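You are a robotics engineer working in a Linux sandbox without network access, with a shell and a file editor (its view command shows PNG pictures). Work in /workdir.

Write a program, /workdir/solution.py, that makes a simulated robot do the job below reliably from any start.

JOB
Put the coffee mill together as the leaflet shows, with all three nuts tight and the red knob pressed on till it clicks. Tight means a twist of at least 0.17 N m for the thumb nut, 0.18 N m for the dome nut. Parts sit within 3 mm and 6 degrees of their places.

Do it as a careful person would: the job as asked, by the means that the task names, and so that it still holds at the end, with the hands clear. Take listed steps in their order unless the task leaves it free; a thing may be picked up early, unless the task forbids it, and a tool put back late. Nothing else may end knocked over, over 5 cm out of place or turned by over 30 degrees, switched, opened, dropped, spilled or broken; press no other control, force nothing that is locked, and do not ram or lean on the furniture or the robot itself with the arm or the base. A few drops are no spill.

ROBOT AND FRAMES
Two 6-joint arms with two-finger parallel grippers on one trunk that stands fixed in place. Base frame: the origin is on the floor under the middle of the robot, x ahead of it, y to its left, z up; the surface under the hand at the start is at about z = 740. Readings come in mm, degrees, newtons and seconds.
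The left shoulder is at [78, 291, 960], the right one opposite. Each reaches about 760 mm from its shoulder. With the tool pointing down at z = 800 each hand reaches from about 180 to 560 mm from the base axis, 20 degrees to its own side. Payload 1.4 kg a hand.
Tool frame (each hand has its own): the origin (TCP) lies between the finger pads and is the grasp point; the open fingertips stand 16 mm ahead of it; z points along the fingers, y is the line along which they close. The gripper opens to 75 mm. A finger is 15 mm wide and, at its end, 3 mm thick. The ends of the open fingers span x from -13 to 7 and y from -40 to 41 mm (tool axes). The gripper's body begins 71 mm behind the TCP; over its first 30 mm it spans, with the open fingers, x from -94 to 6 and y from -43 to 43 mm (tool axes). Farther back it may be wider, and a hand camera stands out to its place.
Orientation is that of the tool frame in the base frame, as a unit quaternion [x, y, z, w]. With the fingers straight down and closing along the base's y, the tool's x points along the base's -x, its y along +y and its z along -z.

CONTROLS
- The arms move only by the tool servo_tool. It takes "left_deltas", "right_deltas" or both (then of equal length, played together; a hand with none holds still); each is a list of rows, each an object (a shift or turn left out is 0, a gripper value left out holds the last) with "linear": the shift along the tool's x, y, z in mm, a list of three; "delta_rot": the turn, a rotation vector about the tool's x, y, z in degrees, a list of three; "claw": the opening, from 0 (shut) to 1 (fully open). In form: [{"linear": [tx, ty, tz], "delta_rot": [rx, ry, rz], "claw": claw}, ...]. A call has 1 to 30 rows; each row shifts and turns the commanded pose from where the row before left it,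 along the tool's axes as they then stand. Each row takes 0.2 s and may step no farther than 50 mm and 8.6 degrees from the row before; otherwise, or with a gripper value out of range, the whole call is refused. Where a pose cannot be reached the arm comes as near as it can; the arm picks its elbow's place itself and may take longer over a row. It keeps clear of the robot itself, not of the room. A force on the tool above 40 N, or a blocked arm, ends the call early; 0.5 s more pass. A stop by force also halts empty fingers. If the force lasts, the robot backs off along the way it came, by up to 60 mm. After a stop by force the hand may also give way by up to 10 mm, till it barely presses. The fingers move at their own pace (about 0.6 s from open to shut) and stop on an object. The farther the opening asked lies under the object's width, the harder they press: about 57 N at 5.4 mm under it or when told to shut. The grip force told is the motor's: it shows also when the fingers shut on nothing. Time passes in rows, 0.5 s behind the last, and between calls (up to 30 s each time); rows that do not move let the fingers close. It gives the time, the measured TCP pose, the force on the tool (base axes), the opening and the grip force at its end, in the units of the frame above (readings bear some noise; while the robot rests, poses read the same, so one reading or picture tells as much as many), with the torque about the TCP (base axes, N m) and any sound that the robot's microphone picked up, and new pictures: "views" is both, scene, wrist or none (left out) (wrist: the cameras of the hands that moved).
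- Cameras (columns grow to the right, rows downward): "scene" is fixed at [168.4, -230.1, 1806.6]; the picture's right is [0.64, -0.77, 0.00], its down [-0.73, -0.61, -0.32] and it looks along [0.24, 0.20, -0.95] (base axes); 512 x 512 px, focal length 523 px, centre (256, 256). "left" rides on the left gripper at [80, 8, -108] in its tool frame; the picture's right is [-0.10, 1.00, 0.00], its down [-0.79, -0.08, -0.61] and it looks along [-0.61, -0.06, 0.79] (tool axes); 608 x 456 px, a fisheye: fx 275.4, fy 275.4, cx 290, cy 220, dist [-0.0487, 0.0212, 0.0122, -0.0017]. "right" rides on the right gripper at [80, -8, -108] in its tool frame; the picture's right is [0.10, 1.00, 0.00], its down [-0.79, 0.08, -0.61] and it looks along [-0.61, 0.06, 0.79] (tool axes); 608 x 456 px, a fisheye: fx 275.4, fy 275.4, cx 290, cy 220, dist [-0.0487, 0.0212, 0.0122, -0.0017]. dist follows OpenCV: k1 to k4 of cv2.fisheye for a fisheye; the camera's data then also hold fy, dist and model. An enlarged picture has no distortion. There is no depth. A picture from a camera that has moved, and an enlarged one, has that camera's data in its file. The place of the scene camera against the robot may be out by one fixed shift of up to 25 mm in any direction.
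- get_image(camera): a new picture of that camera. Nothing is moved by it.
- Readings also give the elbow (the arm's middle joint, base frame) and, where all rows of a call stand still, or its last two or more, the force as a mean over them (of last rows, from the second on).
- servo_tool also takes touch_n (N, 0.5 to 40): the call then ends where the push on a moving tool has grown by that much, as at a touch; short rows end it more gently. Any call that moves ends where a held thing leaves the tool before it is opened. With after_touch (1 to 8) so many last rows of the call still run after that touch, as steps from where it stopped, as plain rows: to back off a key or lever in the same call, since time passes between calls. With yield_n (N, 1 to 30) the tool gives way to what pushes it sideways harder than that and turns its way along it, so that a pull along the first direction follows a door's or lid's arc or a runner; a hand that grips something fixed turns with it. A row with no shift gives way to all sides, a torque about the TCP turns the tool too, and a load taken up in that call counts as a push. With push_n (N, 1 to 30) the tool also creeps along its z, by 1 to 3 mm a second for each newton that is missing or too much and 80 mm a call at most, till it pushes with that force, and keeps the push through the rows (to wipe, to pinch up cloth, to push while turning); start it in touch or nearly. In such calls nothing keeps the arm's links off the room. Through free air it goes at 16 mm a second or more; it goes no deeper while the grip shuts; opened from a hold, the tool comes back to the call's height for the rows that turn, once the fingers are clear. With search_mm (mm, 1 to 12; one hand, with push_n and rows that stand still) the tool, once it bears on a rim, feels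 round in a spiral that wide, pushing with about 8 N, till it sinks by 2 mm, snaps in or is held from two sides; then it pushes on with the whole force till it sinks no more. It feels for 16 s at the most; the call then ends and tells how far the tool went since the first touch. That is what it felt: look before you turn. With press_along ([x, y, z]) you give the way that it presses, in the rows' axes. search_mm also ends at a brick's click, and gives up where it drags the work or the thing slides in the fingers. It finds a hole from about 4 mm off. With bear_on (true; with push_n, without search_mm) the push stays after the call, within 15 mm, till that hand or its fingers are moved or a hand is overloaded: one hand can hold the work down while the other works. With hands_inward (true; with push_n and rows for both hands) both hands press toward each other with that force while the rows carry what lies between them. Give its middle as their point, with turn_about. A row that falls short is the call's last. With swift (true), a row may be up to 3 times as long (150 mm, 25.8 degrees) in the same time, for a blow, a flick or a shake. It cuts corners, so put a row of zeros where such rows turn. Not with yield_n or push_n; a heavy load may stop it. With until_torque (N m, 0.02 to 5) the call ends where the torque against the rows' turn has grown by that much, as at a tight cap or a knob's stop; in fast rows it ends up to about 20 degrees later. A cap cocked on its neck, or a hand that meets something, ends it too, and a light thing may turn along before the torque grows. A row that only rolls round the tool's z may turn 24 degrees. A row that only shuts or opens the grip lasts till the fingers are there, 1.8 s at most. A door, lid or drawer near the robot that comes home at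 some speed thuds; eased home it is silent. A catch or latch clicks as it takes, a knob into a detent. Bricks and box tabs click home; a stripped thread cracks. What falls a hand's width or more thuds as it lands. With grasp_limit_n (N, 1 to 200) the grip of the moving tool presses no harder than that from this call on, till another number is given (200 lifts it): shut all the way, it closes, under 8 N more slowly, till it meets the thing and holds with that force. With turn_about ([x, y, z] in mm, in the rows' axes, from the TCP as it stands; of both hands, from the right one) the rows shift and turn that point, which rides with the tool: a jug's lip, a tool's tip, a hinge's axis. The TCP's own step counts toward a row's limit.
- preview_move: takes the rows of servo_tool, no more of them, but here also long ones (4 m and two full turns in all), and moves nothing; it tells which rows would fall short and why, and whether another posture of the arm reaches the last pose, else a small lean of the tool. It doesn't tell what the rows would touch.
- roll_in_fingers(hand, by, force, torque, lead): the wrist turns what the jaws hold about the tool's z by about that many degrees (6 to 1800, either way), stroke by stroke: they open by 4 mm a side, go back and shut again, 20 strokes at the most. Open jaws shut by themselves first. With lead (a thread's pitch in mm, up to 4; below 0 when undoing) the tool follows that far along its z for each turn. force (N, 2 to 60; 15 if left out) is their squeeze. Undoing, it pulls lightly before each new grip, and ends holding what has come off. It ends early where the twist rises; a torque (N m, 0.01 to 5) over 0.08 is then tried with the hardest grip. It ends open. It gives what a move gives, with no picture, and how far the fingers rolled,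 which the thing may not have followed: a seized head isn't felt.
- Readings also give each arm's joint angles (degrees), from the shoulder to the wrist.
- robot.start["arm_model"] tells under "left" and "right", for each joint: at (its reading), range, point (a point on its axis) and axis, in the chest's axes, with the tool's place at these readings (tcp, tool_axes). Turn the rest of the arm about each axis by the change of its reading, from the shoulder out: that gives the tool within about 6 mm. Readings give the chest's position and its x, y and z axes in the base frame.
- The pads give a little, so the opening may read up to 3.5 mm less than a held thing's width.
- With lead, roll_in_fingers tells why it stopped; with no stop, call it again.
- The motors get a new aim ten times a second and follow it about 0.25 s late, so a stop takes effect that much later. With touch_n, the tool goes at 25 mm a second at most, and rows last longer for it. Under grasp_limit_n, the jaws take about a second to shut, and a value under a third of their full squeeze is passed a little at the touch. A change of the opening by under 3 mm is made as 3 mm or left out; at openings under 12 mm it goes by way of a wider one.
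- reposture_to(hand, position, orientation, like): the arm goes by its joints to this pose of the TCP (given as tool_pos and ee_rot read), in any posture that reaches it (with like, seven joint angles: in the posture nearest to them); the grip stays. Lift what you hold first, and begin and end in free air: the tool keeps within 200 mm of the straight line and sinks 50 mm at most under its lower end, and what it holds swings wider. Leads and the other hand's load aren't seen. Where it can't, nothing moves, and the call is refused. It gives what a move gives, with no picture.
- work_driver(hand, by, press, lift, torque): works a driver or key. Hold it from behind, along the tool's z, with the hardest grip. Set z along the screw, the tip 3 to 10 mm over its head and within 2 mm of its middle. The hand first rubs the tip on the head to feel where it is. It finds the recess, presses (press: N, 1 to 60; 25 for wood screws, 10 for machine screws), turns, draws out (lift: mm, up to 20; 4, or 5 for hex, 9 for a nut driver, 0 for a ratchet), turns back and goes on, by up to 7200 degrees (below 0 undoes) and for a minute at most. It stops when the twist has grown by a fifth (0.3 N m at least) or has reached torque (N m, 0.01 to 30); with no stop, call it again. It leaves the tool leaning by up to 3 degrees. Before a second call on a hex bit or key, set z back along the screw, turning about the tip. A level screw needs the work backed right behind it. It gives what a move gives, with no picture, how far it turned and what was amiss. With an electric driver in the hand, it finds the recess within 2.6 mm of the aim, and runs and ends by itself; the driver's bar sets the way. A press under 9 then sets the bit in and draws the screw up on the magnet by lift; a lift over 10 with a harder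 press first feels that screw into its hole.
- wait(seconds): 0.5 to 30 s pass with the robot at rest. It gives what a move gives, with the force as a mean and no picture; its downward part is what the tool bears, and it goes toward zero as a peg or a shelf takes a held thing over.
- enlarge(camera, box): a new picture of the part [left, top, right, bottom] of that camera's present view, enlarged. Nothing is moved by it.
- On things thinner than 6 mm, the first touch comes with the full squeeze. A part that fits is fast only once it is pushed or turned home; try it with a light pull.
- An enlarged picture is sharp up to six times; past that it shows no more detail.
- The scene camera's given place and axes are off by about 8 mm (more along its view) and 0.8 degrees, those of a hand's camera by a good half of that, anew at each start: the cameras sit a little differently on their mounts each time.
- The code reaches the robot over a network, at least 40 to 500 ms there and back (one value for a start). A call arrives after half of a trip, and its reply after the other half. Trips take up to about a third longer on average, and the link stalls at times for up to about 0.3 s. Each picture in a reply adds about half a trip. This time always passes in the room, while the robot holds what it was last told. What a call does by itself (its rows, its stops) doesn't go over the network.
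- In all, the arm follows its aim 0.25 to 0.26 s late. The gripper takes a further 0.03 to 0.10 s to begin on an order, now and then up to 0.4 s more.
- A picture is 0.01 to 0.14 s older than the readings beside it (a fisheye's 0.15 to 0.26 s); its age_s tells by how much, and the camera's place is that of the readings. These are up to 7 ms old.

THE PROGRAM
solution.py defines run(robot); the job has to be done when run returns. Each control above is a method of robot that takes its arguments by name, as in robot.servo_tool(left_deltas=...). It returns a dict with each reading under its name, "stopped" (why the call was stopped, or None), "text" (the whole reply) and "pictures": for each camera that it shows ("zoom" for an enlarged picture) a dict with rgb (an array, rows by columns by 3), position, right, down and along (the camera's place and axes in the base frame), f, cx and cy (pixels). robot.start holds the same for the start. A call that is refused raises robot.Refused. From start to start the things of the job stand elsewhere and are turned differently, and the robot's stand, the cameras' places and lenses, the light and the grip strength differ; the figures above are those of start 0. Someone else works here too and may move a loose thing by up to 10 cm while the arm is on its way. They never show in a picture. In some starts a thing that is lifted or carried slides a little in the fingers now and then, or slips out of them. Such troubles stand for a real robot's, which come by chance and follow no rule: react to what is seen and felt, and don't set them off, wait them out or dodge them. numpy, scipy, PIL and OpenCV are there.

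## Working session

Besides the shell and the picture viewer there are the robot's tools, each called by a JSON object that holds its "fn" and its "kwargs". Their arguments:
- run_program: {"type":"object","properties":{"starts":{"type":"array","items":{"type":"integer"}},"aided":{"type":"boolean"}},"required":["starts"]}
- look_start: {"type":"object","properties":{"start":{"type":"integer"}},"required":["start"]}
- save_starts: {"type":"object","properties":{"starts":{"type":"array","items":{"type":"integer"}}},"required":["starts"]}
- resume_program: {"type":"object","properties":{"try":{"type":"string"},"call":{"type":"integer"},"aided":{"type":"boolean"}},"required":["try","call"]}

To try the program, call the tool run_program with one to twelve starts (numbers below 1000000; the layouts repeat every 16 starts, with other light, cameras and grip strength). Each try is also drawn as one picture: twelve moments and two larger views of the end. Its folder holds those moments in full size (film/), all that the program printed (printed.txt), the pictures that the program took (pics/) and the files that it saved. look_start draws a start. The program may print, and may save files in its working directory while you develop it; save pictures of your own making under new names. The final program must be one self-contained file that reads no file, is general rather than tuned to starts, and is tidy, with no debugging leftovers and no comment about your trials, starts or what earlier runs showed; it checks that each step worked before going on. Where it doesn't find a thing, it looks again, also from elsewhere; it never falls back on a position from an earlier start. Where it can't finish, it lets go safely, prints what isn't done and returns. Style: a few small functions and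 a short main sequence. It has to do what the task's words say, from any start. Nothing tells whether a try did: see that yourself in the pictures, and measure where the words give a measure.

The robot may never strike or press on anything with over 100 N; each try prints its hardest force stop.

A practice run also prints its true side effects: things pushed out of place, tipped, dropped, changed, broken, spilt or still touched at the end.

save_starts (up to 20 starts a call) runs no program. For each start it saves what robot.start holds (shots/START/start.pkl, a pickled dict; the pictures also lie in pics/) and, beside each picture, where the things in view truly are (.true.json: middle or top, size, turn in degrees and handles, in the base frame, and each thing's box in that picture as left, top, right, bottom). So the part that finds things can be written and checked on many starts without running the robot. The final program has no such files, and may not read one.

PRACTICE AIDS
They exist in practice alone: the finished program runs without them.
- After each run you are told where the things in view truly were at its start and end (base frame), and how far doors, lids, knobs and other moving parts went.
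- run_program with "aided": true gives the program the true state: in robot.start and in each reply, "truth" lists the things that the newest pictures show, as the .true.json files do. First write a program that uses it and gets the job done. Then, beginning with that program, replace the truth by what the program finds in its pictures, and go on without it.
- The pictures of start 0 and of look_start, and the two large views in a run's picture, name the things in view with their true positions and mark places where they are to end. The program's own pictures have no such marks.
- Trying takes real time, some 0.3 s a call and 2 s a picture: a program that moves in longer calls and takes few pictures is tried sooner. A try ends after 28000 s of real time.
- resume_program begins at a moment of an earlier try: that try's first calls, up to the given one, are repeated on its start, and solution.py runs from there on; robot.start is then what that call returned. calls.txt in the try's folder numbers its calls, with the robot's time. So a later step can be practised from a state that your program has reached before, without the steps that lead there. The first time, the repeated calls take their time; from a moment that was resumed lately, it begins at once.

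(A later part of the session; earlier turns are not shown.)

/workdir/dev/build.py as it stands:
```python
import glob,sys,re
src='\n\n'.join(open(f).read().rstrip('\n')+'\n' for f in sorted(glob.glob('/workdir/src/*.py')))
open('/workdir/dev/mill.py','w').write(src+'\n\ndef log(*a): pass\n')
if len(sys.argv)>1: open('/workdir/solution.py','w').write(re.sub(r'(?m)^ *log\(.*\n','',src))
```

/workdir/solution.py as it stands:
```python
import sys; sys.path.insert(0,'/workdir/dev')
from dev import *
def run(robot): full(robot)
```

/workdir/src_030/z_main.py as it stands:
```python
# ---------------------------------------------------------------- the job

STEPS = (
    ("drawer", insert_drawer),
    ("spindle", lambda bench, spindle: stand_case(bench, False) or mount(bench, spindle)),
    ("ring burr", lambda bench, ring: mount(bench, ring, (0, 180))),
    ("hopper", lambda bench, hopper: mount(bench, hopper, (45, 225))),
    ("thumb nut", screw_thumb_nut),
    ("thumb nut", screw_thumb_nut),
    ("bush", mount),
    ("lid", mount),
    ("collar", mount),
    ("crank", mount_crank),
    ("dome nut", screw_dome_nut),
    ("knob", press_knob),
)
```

```bash
cd /workdir; cat src/z_main.py; cat src/e_calibration.py
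```

```text
# ---------------------------------------------------------------- the job

def withdraw(bench, arm):
    """Takes a hand back from its work, with the part that it still holds."""
    arm.busy = False
    arm.resync()
    for thing in bench.carried(arm):
        if thing is bench.case or arm.width < 3:
            thing.put(thing.pose)
            thing.astray, arm.load = True, NO_LOAD
    if not bench.carried(arm):
        arm.jaws(min(OPEN, arm.width + SPARE))
    if arm.haven is not None:
        haven, arm.haven = arm.haven, None
        arm.shunned.append(arm.bound_for)
        arm.move(haven)


def free_hands(bench):
    for arm in bench.arms:
        withdraw(bench, arm)
    for part in [part for arm in bench.arms for part in bench.carried(arm)]:
        carry(bench, part, shifting(bench, part, part.middle()))


def on_mill(part):
    """Looks whether a part that was on its way to its seat has come to rest there."""
    try:
        part.seat.watch(part.seat.clear)
    except Lost:
        return False
    part.astray = False
    return True


def recover(bench):
    """After a mishap: frees the hands, and finds the case and whatever has gone astray."""
    free_hands(bench)
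    find_case(bench)
    for part in [thing for thing in bench.things if thing.astray and thing.kind in KIT and not thing.fitted]:
        if part.seat is None or not on_mill(part):
            bench.things.remove(part)
            bench.last_seen = part.middle()
    if missing(bench) - {"block"}:
        survey(bench, bench.last_seen)


def next_part(bench, kind):
    """The part of a kind that is to be fitted next: one that is on the mill already, or else the nearest."""
    parts = [part for part in bench.named(kind) if not part.fitted]
    if not parts:
        raise Failed(f"the {kind} was not found")
    return min(parts, key=lambda part: part.pose[0, 3] * (part.carrier is None))


def persist(bench, work):
    """Does a piece of work, putting things in order and trying again after a mishap."""
    for bench.mishaps in range(7):
        try:
            if bench.mishaps:
                recover(bench)
            return work()
        except (Failed, ValueError) as mishap:
            print("mishap:", mishap)
            log("mishap", mishap)
    raise Failed("it went wrong too often")


def assemble(bench, kind, step):
    part = next_part(bench, kind)
    step(bench, part)
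    part.fitted = True


def mount_spindle(bench, spindle):
    if spindle.carrier is None:
        stand_case(bench, False)
        shut_drawer(bench, bench.named("drawer")[0])
    mount(bench, spindle)


def mount_bush(bench, bush):
    bench.named("hopper")[0].seat.watch(3)
    mount(bench, bush)


def last_touches(bench):
    turn_crank(bench, 0, 1.2)
    shut_drawer(bench, bench.named("drawer")[0])


STEPS = (
    ("drawer", insert_drawer),
    ("spindle", mount_spindle),
    ("ring burr", lambda bench, ring: mount(bench, ring, (0, 180))),
    ("hopper", lambda bench, hopper: mount(bench, hopper, (45, 225))),
    ("thumb nut", screw_thumb_nut),
    ("thumb nut", screw_thumb_nut),
    ("bush", mount_bush),
    ("lid", mount),
    ("collar", mount),
    ("crank", mount_crank),
    ("dome nut", screw_dome_nut),
    ("knob", mount_knob),
)


def leave_off(bench):
    """Sets down whatever is still held, and takes the hands clear."""
    persist(bench, lambda: free_hands(bench))
    for arm in bench.arms:
        persist(bench, lambda: bench.park(arm))


def run(robot):
    arms, bench = [Arm(robot, side) for side in SIDES], None
    to_do = [kind for kind, _ in STEPS] + ["last check"]
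    try:
        bench = Bench(arms, calibrate(arms))
        persist(bench, lambda: survey(bench))
        for kind, step in STEPS:
            persist(bench, lambda: assemble(bench, kind, step))
            log("done", kind, bench)
            to_do.pop(0)
        persist(bench, lambda: last_touches(bench))
        print("The mill is together.")
    except Failed as mishap:
        print(f"Stopped, as {mishap}. Not done: {', '.join(to_do)}.")
    if bench:
        leave_off(bench)

# ---------------------------------------------------------------- calibration on the case

CASE = SHAPES["case"]
FREE = within(25, 6)


class Calibration:
    """A Kalman filter over both arms' errors and the case's place on the mat."""

    def __init__(self, arms, case):
        self.arms = arms
        self.state = np.r_[USUAL_ERRORS, USUAL_ERRORS, case[:2, 3], heading(case[:3, 0])]
        self.spread = np.diag(np.r_[ERROR_SPREAD, ERROR_SPREAD, 30, 30, 5] ** 2.0)
        self.publish()

    def publish(self):
        for k, arm in enumerate(self.arms):
            arm.errors = self.state[30 * k:30 * k + 30]
        self.pose = on_mat(*self.state[60:])

    def correct(self, view):
        """Puts an earlier picture's camera where it is now known to have been."""
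        camera = view.arm.camera(view.joints, view.flank)
        view.screens, view.camera = [planes @ view.camera @ inv(camera) for planes in view.screens], camera

    def search(self, view):
        """Looks for the case in a picture, as far round as the filter is unsure, and learns from it."""
        self.correct(view)
        first = 30 * self.arms.index(view.arm)
        guesses = [view.camera @ inv(view.arm.camera(view.joints, view.flank, state[first:first + 30])) @ on_mat(*state[60:])
                   for state in np.random.default_rng(0).multivariate_normal(self.state, 2 * self.spread, 60)]
        pose = seek(view, CASE, guesses, 40, FREE, tries=6, slack=2.5)[0]
        pose, found, information = fit([view], CASE, pose, FREE, 2)
        log("sighting", view.arm.side, found, untwist(inv(self.pose) @ pose))
        return [(view, self.learn(view, pose, information))] if found > 0.6 else []

    def learn(self, view, case, information):
        """Takes in a sighting of the case; gives where it is seen by the corrected camera."""
        middle, seen = frame(CASE.middle()), inv(view.camera) @ case
        used = np.r_[np.arange(30) + 30 * self.arms.index(view.arm), 60, 61, 62]

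        def miss(x):
            camera = view.arm.camera(view.joints, view.flank, x[:30]) @ twist(x[33:])
            return untwist(inv(camera @ seen @ middle) @ on_mat(*x[30:33]) @ middle)

        state = self.state
        for _ in range(2):
            x = np.r_[state[used], np.zeros(6)]
            rates, rows = slopes(miss, x), np.zeros((6, 63))
            rows[:, used] = rates[:, :33]
            noise = inv(information) + rates[:, 33:] @ inv(within(0.5, 0.17)) @ rates[:, 33:].T
            surprise = miss(x) + rows @ (self.state - state)
            expected = rows @ self.spread @ rows.T + noise
            expected += noise * max(0, surprise @ inv(expected) @ surprise / 15 - 1)
            gain = self.spread @ rows.T @ inv(expected)
            state = self.state - gain @ surprise
        self.state, self.spread = state, self.spread - gain @ rows @ self.spread
        self.publish()
        self.correct(view)
        return view.camera @ seen
```

```bash
cd /workdir; python dev/build.py; cp -r src src_034
```

```text
(no output)
```

{"fn": "run_program", "kwargs": {"starts": [16,18,19,21,25,26,28,30]}}

```text
start 16: the program ran to its end; ended at 2986 s after 752 calls; force stops 0; side effects: none; picture: runs/034_start16/film.png
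truly, at the start (base frame, mm): mill case middle [481.0, 15.0, 796.0], turned -86.0 degrees; grounds drawer middle [298.0, 193.0, 763.0], turned -95.0 degrees; burr spindle middle [571.0, -260.0, 797.0], turned 163.0 degrees; ring burr middle [537.0, 178.0, 751.0], turned 45.0 degrees; copper hopper middle [438.0, 191.0, 763.0], turned -91.0 degrees; bearing bush middle [335.0, 89.0, 754.0], turned 27.0 degrees; hopper lid middle [579.0, 283.0, 747.0], turned -160.0 degrees; notched collar middle [433.0, -254.0, 744.0], turned 5.0 degrees; mill crank middle [297.0, -73.0, 753.0], turned -125.0 degrees; thumb nut middle [298.0, -164.0, 747.0], turned -45.0 degrees; thumb nut middle [371.0, -33.0, 747.0], turned 15.0 degrees; dome nut middle [448.0, -181.0, 749.0], turned -124.0 degrees; crank knob middle [369.0, -235.0, 753.0], turned 91.0 degrees; seal stand middle [379.0, -760.0, 749.0], turned 90.0 degrees; dark bar middle [302.0, 485.0, 748.0], turned -90.0 degrees; dark bar middle [252.0, 485.0, 748.0], turned -90.0 degrees
truly, at the end (base frame, mm): mill case middle [481.0, 15.0, 796.0], turned -86.0 degrees; grounds drawer middle [406.0, 11.0, 775.0], turned -86.0 degrees; burr spindle middle [571.0, -260.0, 797.0], turned 163.0 degrees; ring burr middle [537.0, 178.0, 751.0], turned 45.0 degrees; copper hopper middle [438.0, 191.0, 763.0], turned -91.0 degrees; bearing bush middle [335.0, 89.0, 754.0], turned 27.0 degrees; hopper lid middle [579.0, 283.0, 747.0], turned -160.0 degrees; notched collar middle [433.0, -254.0, 744.0], turned 5.0 degrees; mill crank middle [363.0, -141.0, 753.0], turned 174.0 degrees; thumb nut middle [298.0, -164.0, 747.0], turned -45.0 degrees; thumb nut middle [400.0, -89.0, 747.0], turned 29.0 degrees; dome nut middle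 [448.0, -181.0, 749.0], turned -124.0 degrees; crank knob middle [369.0, -235.0, 753.0], turned 91.0 degrees; dark bar middle [302.0, 485.0, 748.0], turned -90.0 degrees; dark bar middle [252.0, 485.0, 748.0], turned -90.0 degrees; linen tray middle [485.0, 480.0, 763.0], turned -90.0 degrees
truly, parts that move: blue mailer right inner wall turns from 90 (shut) to 0 (open) degrees: -0 at the start, -0 to -0 on the way, -0 at the end
[116] !! the thumb nut is not where it was <assemble insert_drawer stand_case carry pick_up take approach locate>
[196] !! the drawer is not on the mill <assemble insert_drawer shut_drawer watch see>
[312] !! the drawer was not found <assemble next_part>
[418] !! the drawer was not found <assemble next_part>
[530] !! the drawer was not found <assemble next_part>
[633] !! the drawer was not found <assemble next_part>
[746] !! the drawer was not found <assemble next_part>
['Stopped, as it went wrong too often. Not done: drawer, spindle, ring burr, hopper, thumb nut, thumb nut, bush, lid, collar, crank, dome nut, knob, last check.\n'] cpu 1355

start 18: the program ran to its end; ended at 2768 s after 1322 calls; force stops 0; side effects: none; picture: runs/034_start18/film.png
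truly, at the start (base frame, mm): mill case middle [454.0, 24.0, 796.0], turned -83.0 degrees; grounds drawer middle [259.0, 181.0, 763.0], turned -85.0 degrees; burr spindle middle [220.0, -63.0, 797.0], turned -16.0 degrees; ring burr middle [489.0, 172.0, 751.0], turned 156.0 degrees; copper hopper middle [398.0, 248.0, 763.0], turned -92.0 degrees; bearing bush middle [269.0, -99.0, 754.0], turned -97.0 degrees; hopper lid middle [488.0, 255.0, 747.0], turned -88.0 degrees; notched collar middle [279.0, -246.0, 744.0], turned -56.0 degrees; mill crank middle [319.0, -8.0, 753.0], turned 81.0 degrees; thumb nut middle [381.0, -122.0, 747.0], turned 22.0 degrees; thumb nut middle [342.0, -221.0, 747.0], turned -153.0 degrees; dome nut middle [229.0, -168.0, 749.0], turned 111.0 degrees; crank knob middle [522.0, -268.0, 753.0], turned 50.0 degrees; spindle rest middle [485.0, -128.0, 750.0], turned 90.0 degrees; coffee mill leaflet middle [651.0, 76.0, 873.0], turned -91.0 degrees
truly, at the end (base frame, mm): mill case middle [301.0, 46.0, 796.0], turned -90.0 degrees; grounds drawer middle [277.0, 45.0, 775.0], turned -90.0 degrees; burr spindle middle [301.0, 46.0, 875.0], turned -44.0 degrees; ring burr middle [301.0, 46.0, 841.0], turned 90.0 degrees; copper hopper middle [301.0, 46.0, 863.0], turned -45.0 degrees; bearing bush middle [269.0, -99.0, 754.0], turned -97.0 degrees; hopper lid middle [488.0, 255.0, 747.0], turned -88.0 degrees; notched collar middle [279.0, -246.0, 744.0], turned -56.0 degrees; mill crank middle [314.0, -148.0, 753.0], turned 61.0 degrees; thumb nut middle [253.0, 94.0, 850.0], turned -96.0 degrees; thumb nut middle [350.0, -2.0, 850.0], turned 104.0 degrees; dome nut middle [229.0, -168.0, 749.0], turned 111.0 degrees; crank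 knob middle [522.0, -268.0, 753.0], turned 50.0 degrees; dark bar middle [252.0, 485.0, 748.0], turned -90.0 degrees; dark bar middle [202.0, 485.0, 748.0], turned -90.0 degrees; linen tray middle [435.0, 480.0, 763.0], turned -90.0 degrees
rm was held up: stopped in row 9 (left hand): the held thing left the tool; the commanded pose is now the measured one <assemble screw_thumb_nut finish run_down turn_to follow send>
[520] !! the left arm was held up: stopped in row 7 (left hand): the held thing left the tool; the commanded pose is now the measured one <assemble screw_thumb_nut finish run_down turn_to follow send>
[552] !! the left arm was held up: stopped in row 6 (left hand): the held thing left the tool; the commanded pose is now the measured one <assemble screw_thumb_nut finish run_down turn_to follow send>
[596] !! the left arm was held up: stopped in row 7 (left hand): the held thing left the tool; the commanded pose is now the measured one <assemble screw_thumb_nut finish run_down turn_to follow send>
[637] !! the left arm was held up: stopped in row 7 (left hand): the held thing left the tool; the commanded pose is now the measured one <assemble screw_thumb_nut finish run_down turn_to follow send>
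[812] !! the thumb nut is not down <assemble screw_thumb_nut finish>
[1157] !! the right arm was held up: stopped in row 9 (right hand): the held thing left the tool; the commanded pose is now the measured one <assemble screw_thumb_nut finish tighten turn_to follow send>
[1181] !! the right arm was held up: stopped in row 8 (right hand): the held thing left the tool; the commanded pose is now the measured one <assemble screw_thumb_nut finish run_down turn_to follow send>
[1205] !! the right arm was held up: stopped in row 6 (right hand): the held thing left the tool; the commanded pose is now the measured one <assemble screw_thumb_nut finish run_down turn_to follow send>
[1235] !! the thumb nut is not on its thread <assemble screw_thumb_nut finish run_down see_nut>
[1265] !! the right arm was held up: stopped in row 7 (right hand): the held thing left the tool; the commanded pose is now the measured one <assemble screw_thumb_nut finish run_down turn_to follow send>
[1287] !! the right arm was held up: stopped in row 7 (right hand): the held thing left the tool; the commanded pose is now the measured one <assemble screw_thumb_nut finish run_down turn_to follow send>
[1315] !! the right arm was held up: stopped in row 8 (right hand): the held thing left the tool; the commanded pose is now the measured one <assemble screw_thumb_nut finish run_down turn_to follow send>
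['Stopped, as it went wrong too often. Not done: thumb nut, bush, lid, collar, crank, dome nut, knob, last check.\n'] cpu 279

start 19: the program ran to its end; ended at 1759 s after 513 calls; force stops 0; side effects: none; picture: runs/034_start19/film.png
truly, at the start (base frame, mm): mill case middle [429.0, -110.0, 796.0], turned 166.0 degrees; grounds drawer middle [307.0, 57.0, 763.0], turned -74.0 degrees; burr spindle middle [402.0, -350.0, 797.0], turned 99.0 degrees; ring burr middle [532.0, 29.0, 751.0], turned 173.0 degrees; copper hopper middle [440.0, 92.0, 763.0], turned -90.0 degrees; bearing bush middle [556.0, -421.0, 754.0], turned -152.0 degrees; hopper lid middle [530.0, 108.0, 747.0], turned -77.0 degrees; notched collar middle [553.0, -161.0, 744.0], turned -60.0 degrees; mill crank middle [323.0, -282.0, 753.0], turned 65.0 degrees; thumb nut middle [516.0, -371.0, 747.0], turned -35.0 degrees; thumb nut middle [265.0, -177.0, 747.0], turned 158.0 degrees; dome nut middle [312.0, -50.0, 749.0], turned -86.0 degrees; crank knob middle [428.0, -247.0, 753.0], turned -22.0 degrees; spindle rest middle [535.0, -278.0, 750.0], turned 90.0 degrees; dark bar middle [252.0, 335.0, 748.0], turned -90.0 degrees; dark bar middle [302.0, 335.0, 748.0], turned -90.0 degrees
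truly, at the end (base frame, mm): mill case middle [368.0, -117.0, 796.0], turned -146.0 degrees; grounds drawer middle [328.0, -57.0, 775.0], turned -146.0 degrees; burr spindle middle [402.0, -350.0, 797.0], turned 99.0 degrees; ring burr middle [532.0, 29.0, 751.0], turned 173.0 degrees; copper hopper middle [440.0, 92.0, 763.0], turned -90.0 degrees; bearing bush middle [556.0, -421.0, 754.0], turned -152.0 degrees; hopper lid middle [530.0, 108.0, 747.0], turned -77.0 degrees; notched collar middle [553.0, -161.0, 744.0], turned -60.0 degrees; mill crank middle [323.0, -282.0, 753.0], turned 65.0 degrees; thumb nut middle [516.0, -371.0, 747.0], turned -35.0 degrees; thumb nut middle [265.0, -177.0, 747.0], turned 158.0 degrees; dome nut middle [336.0, -382.0, 749.0], turned 154.0 degrees; crank knob middle [428.0, -247.0, 753.0], turned -22.0 degrees; dark bar middle [252.0, 335.0, 748.0], turned -90.0 degrees; dark bar middle [302.0, 335.0, 748.0], turned -90.0 degrees; blue mailer right inner wall middle [359.0, 523.0, 741.0], turned to -0.0 degrees (shut 90.0, open 0.0)
truly, parts that move: blue mailer right inner wall turns from 90 (shut) to 0 (open) degrees: -0 at the start, -0 to -0 on the way, -0 at the end
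[177] !! the drawer is not on the mill <assemble insert_drawer shut_drawer watch see>
[293] !! the left arm was held up: stopped in row 24 (left hand): the arm was blocked; the commanded pose is now the measured one <survey survey search inspect watch travel follow send>
[337] !! the drawer has left the fingers <assemble insert_drawer __init__ fetch carry pick_up see_held>
[452] !! the drawer was not found <assemble next_part>
[499] !! the drawer has left the fingers <assemble insert_drawer __init__ fetch carry pick_up see_held>
[505] !! the right arm was held up: out of reach <find_case watch travel follow send>
[505] !! reposture_to was refused: it found no way there; nothing moved <free_hands withdraw resync ask>
[505] !! reposture_to was refused: it found no way there; nothing moved <free_hands withdraw resync ask>
[505] !! reposture_to was refused: it found no way there; nothing moved <free_hands withdraw resync ask>
[505] !! reposture_to was refused: it found no way there; nothing moved <free_hands withdraw resync ask>
[505] !! reposture_to was refused: it found no way there; nothing moved <free_hands withdraw resync ask>
[505] !! reposture_to was refused: it found no way there; nothing moved <free_hands withdraw resync ask>
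[505] !! reposture_to was refused: it found no way there; nothing moved <free_hands withdraw resync ask>
[505] !! reposture_to was refused: it found no way there; nothing moved <free_hands withdraw resync ask>
!! 505 Failed('it went wrong too often')
['Stopped, as it went wrong too often. Not done: drawer, spindle, ring burr, hopper, thumb nut, thumb nut, bush, lid, collar, crank, dome nut, knob, last check.\n'] cpu 733

start 21: the program ran to its end; ended at 2505 s after 1180 calls; force stops 0; side effects: none; picture: runs/034_start21/film.png
truly, at the start (base frame, mm): mill case middle [449.0, -107.0, 796.0], turned -90.0 degrees; grounds drawer middle [274.0, 49.0, 763.0], turned 96.0 degrees; burr spindle middle [221.0, -324.0, 797.0], turned 163.0 degrees; ring burr middle [315.0, -61.0, 751.0], turned 21.0 degrees; copper hopper middle [412.0, 80.0, 763.0], turned -90.0 degrees; bearing bush middle [504.0, -388.0, 754.0], turned -1.0 degrees; hopper lid middle [504.0, 137.0, 747.0], turned -100.0 degrees; notched collar middle [217.0, -142.0, 744.0], turned -129.0 degrees; mill crank middle [314.0, -249.0, 753.0], turned 165.0 degrees; thumb nut middle [462.0, -355.0, 747.0], turned 67.0 degrees; thumb nut middle [308.0, -315.0, 747.0], turned 89.0 degrees; dome nut middle [408.0, -330.0, 749.0], turned 4.0 degrees; crank knob middle [400.0, -412.0, 753.0], turned 31.0 degrees; spindle rest middle [485.0, -278.0, 750.0], turned 90.0 degrees; dark bar middle [252.0, 335.0, 748.0], turned -90.0 degrees; dark bar middle [202.0, 335.0, 748.0], turned -90.0 degrees
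truly, at the end (base frame, mm): mill case middle [358.0, -150.0, 796.0], turned -133.0 degrees; grounds drawer middle [340.0, -134.0, 775.0], turned -134.0 degrees; burr spindle middle [358.0, -150.0, 875.0], turned 139.0 degrees; ring burr middle [357.0, -150.0, 841.0], turned 47.0 degrees; copper hopper middle [357.0, -151.0, 863.0], turned -89.0 degrees; bearing bush middle [504.0, -388.0, 754.0], turned -1.0 degrees; hopper lid middle [504.0, 137.0, 747.0], turned -100.0 degrees; notched collar middle [320.0, -387.0, 744.0], turned 132.0 degrees; mill crank middle [311.0, -251.0, 753.0], turned 161.0 degrees; thumb nut middle [356.0, -82.0, 850.0], turned -102.0 degrees; thumb nut middle [360.0, -218.0, 850.0], turned -87.0 degrees; dome nut middle [408.0, -330.0, 749.0], turned 4.0 degrees; crank knob middle [400.0, -412.0, 753.0], turned 31.0 degrees; dark bar middle [252.0, 335.0, 748.0], turned -90.0 degrees; dark bar middle [202.0, 335.0, 748.0], turned -90.0 degrees; blue mailer right inner wall middle [309.0, 523.0, 741.0], turned to -0.0 degrees (shut 90.0, open 0.0)
truly, parts that move: blue mailer right inner wall turns from 90 (shut) to 0 (open) degrees: -0 at the start, -0 to -0 on the way, -0 at the end
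[304] !! the hopper is not where it was <assemble <lambda> mount __init__ fetch pick_up take approach locate>
[595] !! the thumb nut is not on its thread <assemble screw_thumb_nut finish see_nut>
[907] !! the right arm was held up: stopped in row 5 (right hand): the held thing left the tool; the commanded pose is now the measured one <assemble screw_thumb_nut finish run_down turn_to follow send>
[941] !! the right arm was held up: stopped in row 6 (right hand): the held thing left the tool; the commanded pose is now the measured one <assemble screw_thumb_nut finish run_down turn_to follow send>
[963] !! the right arm was held up: out of reach <assemble screw_thumb_nut finish run_down turn_back turn_to follow send>
[1021] !! the right arm was held up: stopped in row 5 (right hand): the held thing left the tool; the commanded pose is now the measured one <assemble screw_thumb_nut finish run_down turn_to follow send>
[1081] !! the right arm was held up: stopped in row 5 (right hand): the held thing left the tool; the commanded pose is now the measured one <assemble screw_thumb_nut finish run_down turn_to follow send>
[1136] !! the right arm was held up: stopped in row 6 (right hand): the held thing left the tool; the commanded pose is now the measured one <assemble screw_thumb_nut finish run_down turn_to follow send>
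[1174] !! the right arm was held up: stopped in row 5 (right hand): the held thing left the tool; the commanded pose is now the measured one <assemble screw_thumb_nut finish run_down turn_to follow send>
['Stopped, as it went wrong too often. Not done: thumb nut, bush, lid, collar, crank, dome nut, knob, last check.\n'] cpu 263

start 25: the program ran to its end; ended at 1555 s after 783 calls; force stops 0; side effects: none; picture: runs/034_start25/film.png
truly, at the start (base frame, mm): mill case middle [489.0, 30.0, 796.0], turned -104.0 degrees; grounds drawer middle [319.0, 175.0, 763.0], turned -92.0 degrees; burr spindle middle [338.0, 75.0, 797.0], turned -40.0 degrees; ring burr middle [547.0, 176.0, 751.0], turned 2.0 degrees; copper hopper middle [445.0, 225.0, 763.0], turned -83.0 degrees; bearing bush middle [471.0, -230.0, 754.0], turned 179.0 degrees; hopper lid middle [633.0, 294.0, 747.0], turned -158.0 degrees; notched collar middle [336.0, 9.0, 744.0], turned -45.0 degrees; mill crank middle [364.0, -139.0, 753.0], turned -100.0 degrees; thumb nut middle [453.0, -107.0, 747.0], turned 1.0 degrees; thumb nut middle [513.0, -224.0, 747.0], turned -153.0 degrees; dome nut middle [606.0, -234.0, 749.0], turned 48.0 degrees; crank knob middle [285.0, -115.0, 753.0], turned -136.0 degrees; dark bar middle [302.0, 485.0, 748.0], turned -90.0 degrees; dark bar middle [252.0, 485.0, 748.0], turned -90.0 degrees; seal stand middle [379.0, -760.0, 749.0], turned 90.0 degrees
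truly, at the end (base frame, mm): mill case middle [288.0, 31.0, 796.0], turned -98.0 degrees; grounds drawer middle [265.0, 35.0, 775.0], turned -98.0 degrees; burr spindle middle [288.0, 31.0, 875.0], turned -84.0 degrees; ring burr middle [288.0, 32.0, 841.0], turned 82.0 degrees; copper hopper middle [289.0, 31.0, 863.0], turned -53.0 degrees; bearing bush middle [471.0, -230.0, 754.0], turned 179.0 degrees; hopper lid middle [633.0, 294.0, 747.0], turned -158.0 degrees; notched collar middle [429.0, -177.0, 744.0], turned 52.0 degrees; mill crank middle [364.0, -139.0, 753.0], turned -100.0 degrees; thumb nut middle [329.0, -23.0, 850.0], turned -85.0 degrees; thumb nut middle [513.0, -224.0, 747.0], turned -153.0 degrees; dome nut middle [606.0, -234.0, 749.0], turned 48.0 degrees; crank knob middle [285.0, -115.0, 753.0], turned -136.0 degrees; dark bar middle [302.0, 485.0, 748.0], turned -90.0 degrees; dark bar middle [252.0, 485.0, 748.0], turned -90.0 degrees; linen tray middle [485.0, 480.0, 763.0], turned -90.0 degrees
[84] !! the collar is not where it was <assemble insert_drawer stand_case carry pick_up take approach locate>
[610] !! the left arm was held up: stopped in row 5 (left hand): the held thing left the tool; the commanded pose is now the measured one <assemble screw_thumb_nut finish tighten turn_to follow send>
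[634] !! the left arm was held up: stopped in row 3 (left hand): the held thing left the tool; the commanded pose is now the measured one <assemble screw_thumb_nut finish run_down turn_to follow send>
[663] !! the left arm was held up: stopped in row 5 (left hand): the held thing left the tool; the commanded pose is now the measured one <assemble screw_thumb_nut finish run_down turn_to follow send>
[688] !! the left arm was held up: stopped in row 5 (left hand): the held thing left the tool; the commanded pose is now the measured one <assemble screw_thumb_nut finish run_down turn_to follow send>
[715] !! the left arm was held up: stopped in row 5 (left hand): the held thing left the tool; the commanded pose is now the measured one <assemble screw_thumb_nut finish run_down turn_to follow send>
[752] !! the left arm was held up: stopped in row 3 (left hand): the held thing left the tool; the commanded pose is now the measured one <assemble screw_thumb_nut finish run_down turn_to follow send>
[776] !! the left arm was held up: stopped in row 2 (left hand): the held thing left the tool; the commanded pose is now the measured one <assemble screw_thumb_nut finish run_down turn_to follow send>
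['Stopped, as it went wrong too often. Not done: thumb nut, thumb nut, bush, lid, collar, crank, dome nut, knob, last check.\n'] cpu 253

start 26: the program ran to its end; ended at 2655 s after 1224 calls; force stops 2, the hardest at 42 N; side effects: none; picture: runs/034_start26/film.png
truly, at the start (base frame, mm): mill case middle [504.0, 22.0, 796.0], turned -86.0 degrees; grounds drawer middle [342.0, 199.0, 763.0], turned -13.0 degrees; burr spindle middle [295.0, 63.0, 797.0], turned -116.0 degrees; ring burr middle [661.0, 309.0, 751.0], turned 17.0 degrees; copper hopper middle [469.0, 247.0, 763.0], turned -94.0 degrees; bearing bush middle [354.0, -157.0, 754.0], turned 145.0 degrees; hopper lid middle [576.0, 288.0, 747.0], turned -85.0 degrees; notched collar middle [286.0, -33.0, 744.0], turned -3.0 degrees; mill crank middle [398.0, -98.0, 753.0], turned 3.0 degrees; thumb nut middle [547.0, -240.0, 747.0], turned -157.0 degrees; thumb nut middle [283.0, -122.0, 747.0], turned 121.0 degrees; dome nut middle [599.0, -237.0, 749.0], turned -19.0 degrees; crank knob middle [495.0, -239.0, 753.0], turned 2.0 degrees; seal stand middle [379.0, -760.0, 749.0], turned 90.0 degrees; spindle rest middle [535.0, -128.0, 750.0], turned 90.0 degrees; dark bar middle [302.0, 485.0, 748.0], turned -90.0 degrees
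truly, at the end (base frame, mm): mill case middle [350.0, 149.0, 817.0], turned -23.0 degrees; grounds drawer middle [375.0, 164.0, 822.0], turned -23.0 degrees; burr spindle middle [264.0, 188.0, 780.0], turned 72.0 degrees; copper hopper middle [292.0, 175.0, 796.0], turned 84.0 degrees; bearing bush middle [261.0, 189.0, 778.0], turned 64.0 degrees; hopper lid middle [248.0, 196.0, 769.0], turned -76.0 degrees; notched collar middle [239.0, 201.0, 764.0], turned 74.0 degrees; mill crank middle [209.0, 170.0, 751.0], turned -113.0 degrees; thumb nut middle [308.0, 219.0, 846.0], turned -134.0 degrees; thumb nut middle [298.0, 119.0, 755.0], turned 79.0 degrees; dome nut middle [219.0, 211.0, 752.0], turned 110.0 degrees; crank knob middle [182.0, 138.0, 740.0], turned -173.0 degrees; dark bar middle [302.0, 485.0, 748.0], turned -90.0 degrees; dark bar middle [252.0, 485.0, 748.0], turned -90.0 degrees; linen tray middle [485.0, 480.0, 763.0], turned -90.0 degrees
[141] !! the drawer is not on the mill <assemble insert_drawer shut_drawer watch see>
[229] !! the left arm can't reach there <assemble mount_spindle mount __init__ fetch pick_up take approach move follow>
[627] !! the bush is not on its seat <assemble mount_bush mount>
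[669] !! the bush is not on its seat <assemble mount_bush mount>
[835] !! the right arm was held up: stopped in row 4 (right hand): the held thing left the tool; the commanded pose is now the measured one <assemble screw_dome_nut turn_crank follow send>
[1071] !! the knob is not on the mill <assemble mount_knob press_knob approach locate see>
[1107] !! the left arm was held up: stopped in row 4 (left hand): the force on the tool passed its limit at 42 N (the readings are from after the stop); the commanded pose is now the measured one <assemble mount_knob press_knob move follow send>
[1118] !! the knob is not on the mill <assemble mount_knob press_knob approach locate see>
[1134] !! the knob is not on the mill <assemble mount_knob press_knob approach locate see>
[1168] !! the right arm was held up: stopped in row 5 (right hand): the force on the tool passed its limit at 40 N (the readings are from after the stop); the commanded pose is now the measured one <assemble mount_knob press_knob move follow send>
[1208] !! the case is not where it was <assemble mount_knob watch see find see_mill>
[1218] !! the case was not found <find_case>
['Stopped, as it went wrong too often. Not done: knob, last check.\n'] cpu 367

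start 28: the program ran to its end; ended at 3626 s after 1512 calls; force stops 0; side effects: none; picture: runs/034_start28/film.png
truly, at the start (base frame, mm): mill case middle [494.0, -24.0, 796.0], turned 101.0 degrees; grounds drawer middle [365.0, 191.0, 763.0], turned -84.0 degrees; burr spindle middle [270.0, -146.0, 797.0], turned 61.0 degrees; ring burr middle [320.0, -23.0, 751.0], turned -126.0 degrees; copper hopper middle [516.0, 192.0, 763.0], turned -91.0 degrees; bearing bush middle [538.0, -283.0, 754.0], turned -39.0 degrees; hopper lid middle [652.0, 253.0, 747.0], turned 31.0 degrees; notched collar middle [328.0, -298.0, 744.0], turned -168.0 degrees; mill crank middle [413.0, -358.0, 753.0], turned -125.0 degrees; thumb nut middle [378.0, -189.0, 747.0], turned 154.0 degrees; thumb nut middle [513.0, -238.0, 747.0], turned 99.0 degrees; dome nut middle [248.0, -79.0, 749.0], turned -143.0 degrees; crank knob middle [456.0, -264.0, 753.0], turned -173.0 degrees; dark bar middle [252.0, 435.0, 748.0], turned -90.0 degrees; dark bar middle [302.0, 435.0, 748.0], turned -90.0 degrees; seal stand middle [379.0, -810.0, 749.0], turned 90.0 degrees
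truly, at the end (base frame, mm): mill case middle [322.0, 31.0, 796.0], turned 103.0 degrees; copper hopper middle [322.0, 32.0, 863.0], turned -32.0 degrees; hopper lid middle [322.0, 32.0, 893.0], turned 5.0 degrees; notched collar middle [321.0, 32.0, 905.0], turned 154.0 degrees; mill crank middle [296.0, 64.0, 924.0], turned 129.0 degrees; thumb nut middle [380.0, -4.0, 850.0], turned 79.0 degrees; thumb nut middle [264.0, 67.0, 850.0], turned -25.0 degrees; dome nut middle [321.0, 33.0, 932.0], turned -21.0 degrees; crank knob middle [270.0, 96.0, 937.0], turned -127.0 degrees; dark bar middle [302.0, 435.0, 748.0], turned -90.0 degrees; dark bar middle [252.0, 435.0, 748.0], turned -90.0 degrees; linen tray middle [485.0, 430.0, 763.0], turned -90.0 degrees; blue mailer right inner wall middle [359.0, 623.0, 741.0], turned to -0.0 degrees (shut 90.0, open 0.0); blue mailer right wall top middle [359.0, 658.0, 741.0], turned to -0.0 degrees (shut 90.0, open 0.0); blue mailer right outer wall middle [359.0, 694.0, 741.0], turned to -0.0 degrees (shut 90.0, open 0.0); blue mailer right front ear middle [276.0, 708.0, 741.0], turned to -0.0 degrees (shut 90.0, open 0.0)
truly, parts that move: blue mailer right inner wall turns from 90 (shut) to 0 (open) degrees: -0 at the start, -0 to -0 on the way, -0 at the end; blue mailer right wall top turns from 90 (shut) to 0 (open) degrees: -0 at the start, -0 to -0 on the way, -0 at the end; blue mailer right outer wall turns from 90 (shut) to 0 (open) degrees: -0 at the start, -0 to -0 on the way, -0 at the end; blue mailer right front ear turns from 90 (shut) to 0 (open) degrees: -0 at the start, -0 to -0 on the way, -0 at the end
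[100] !! the right arm was held up: stopped in row 6 (right hand): the held thing left the tool; the commanded pose is now the measured one <assemble insert_drawer stand_case carry set_down travel follow send>
[609] !! the right arm was held up: stopped in row 7 (right hand): the held thing left the tool; the commanded pose is now the measured one <assemble screw_thumb_nut finish tighten turn_to follow send>
[642] !! the right arm was held up: stopped in row 12 (right hand): the held thing left the tool; the commanded pose is now the measured one <assemble screw_thumb_nut finish run_down turn_to follow send>
[1089] !! the crank is not to be seen <assemble screw_dome_nut finish see_nut find see_spindle see_crank>
[1114] !! the right arm was held up: stopped in row 4 (right hand): the held thing left the tool; the commanded pose is now the measured one <assemble screw_dome_nut turn_crank follow send>
[1310] !! the case is not where it was <assemble mount_knob watch see find see_mill>
[1324] !! the knob is not on the mill <assemble mount_knob press_knob approach locate see>
[1429] !! the knob was not found <assemble next_part>
[1502] !! the right arm was held up: out of reach <survey survey search inspect watch travel follow send>
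[1502] !! reposture_to was refused: it found no way there; nothing moved <free_hands withdraw resync ask>
[1502] !! reposture_to was refused: it found no way there; nothing moved <free_hands withdraw resync ask>
[1502] !! reposture_to was refused: it found no way there; nothing moved <free_hands withdraw resync ask>
[1502] !! reposture_to was refused: it found no way there; nothing moved <free_hands withdraw resync ask>
[1502] !! reposture_to was refused: it found no way there; nothing moved <free_hands withdraw resync ask>
[1502] !! reposture_to was refused: it found no way there; nothing moved <free_hands withdraw resync ask>
[1502] !! reposture_to was refused: it found no way there; nothing moved <free_hands withdraw resync ask>
[1502] !! reposture_to was refused: it found no way there; nothing moved <free_hands withdraw resync ask>
[1502] !! reposture_to was refused: it found no way there; nothing moved <free_hands withdraw resync ask>
[1502] !! reposture_to was refused: it found no way there; nothing moved <free_hands withdraw resync ask>
!! 1502 Failed('it went wrong too often')
['Stopped, as it went wrong too often. Not done: knob, last check.\n'] cpu 399

start 30: the program ran to its end; ended at 1355 s after 517 calls; force stops 0; side effects: none; picture: runs/034_start30/film.png
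truly, at the start (base frame, mm): mill case middle [375.0, 30.0, 796.0], turned 161.0 degrees; grounds drawer middle [267.0, 231.0, 763.0], turned -113.0 degrees; burr spindle middle [243.0, -154.0, 797.0], turned -36.0 degrees; ring burr middle [493.0, 202.0, 751.0], turned 179.0 degrees; copper hopper middle [405.0, 244.0, 763.0], turned -97.0 degrees; bearing bush middle [496.0, 62.0, 754.0], turned -177.0 degrees; hopper lid middle [607.0, 291.0, 747.0], turned -99.0 degrees; notched collar middle [497.0, -25.0, 744.0], turned 176.0 degrees; mill crank middle [195.0, 15.0, 753.0], turned 81.0 degrees; thumb nut middle [304.0, -247.0, 747.0], turned 82.0 degrees; thumb nut middle [385.0, -249.0, 747.0], turned -13.0 degrees; dome nut middle [595.0, -268.0, 749.0], turned -135.0 degrees; crank knob middle [496.0, -234.0, 753.0], turned -116.0 degrees; spindle rest middle [485.0, -128.0, 750.0], turned 90.0 degrees; coffee mill leaflet middle [649.0, 20.0, 873.0], turned -89.0 degrees; dark bar middle [252.0, 485.0, 748.0], turned -90.0 degrees
truly, at the end (base frame, mm): mill case middle [296.0, -42.0, 796.0], turned 173.0 degrees; grounds drawer middle [300.0, -19.0, 775.0], turned 173.0 degrees; burr spindle middle [307.0, -210.0, 750.0], turned -178.0 degrees; ring burr middle [493.0, 202.0, 751.0], turned 179.0 degrees; copper hopper middle [405.0, 244.0, 763.0], turned -97.0 degrees; bearing bush middle [496.0, 62.0, 754.0], turned -177.0 degrees; hopper lid middle [607.0, 291.0, 747.0], turned -99.0 degrees; notched collar middle [497.0, -25.0, 744.0], turned 176.0 degrees; mill crank middle [195.0, 15.0, 753.0], turned 81.0 degrees; thumb nut middle [304.0, -247.0, 747.0], turned 82.0 degrees; thumb nut middle [385.0, -249.0, 747.0], turned -13.0 degrees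; dome nut middle [595.0, -268.0, 749.0], turned -135.0 degrees; crank knob middle [496.0, -234.0, 753.0], turned -116.0 degrees; dark bar middle [252.0, 485.0, 748.0], turned -90.0 degrees; dark bar middle [202.0, 485.0, 748.0], turned -90.0 degrees; linen tray middle [435.0, 480.0, 763.0], turned -90.0 degrees
[180] !! the spindle is not where it was <assemble mount_spindle mount __init__ fetch pick_up take approach locate>
[267] !! the drawer does not go home <assemble mount_spindle shut_drawer>
[295] !! the right arm was held up: stopped in row 5 (right hand): the held thing left the tool; the commanded pose is now the measured one <assemble mount_spindle mount __init__ fetch carry pick_up move follow send>
[383] !! the drawer does not go home <assemble mount_spindle shut_drawer>
[412] !! the right arm was held up: stopped in row 5 (right hand): the held thing left the tool; the commanded pose is now the measured one <assemble mount_spindle mount __init__ fetch carry pick_up move follow send>
[502] !! the drawer does not go home <assemble mount_spindle shut_drawer>
[511] !! no grip serves for the spindle <assemble mount_spindle mount __init__ fetch carry>
['Stopped, as it went wrong too often. Not done: spindle, ring burr, hopper, thumb nut, thumb nut, bush, lid, collar, crank, dome nut, knob, last check.\n'] cpu 279
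```

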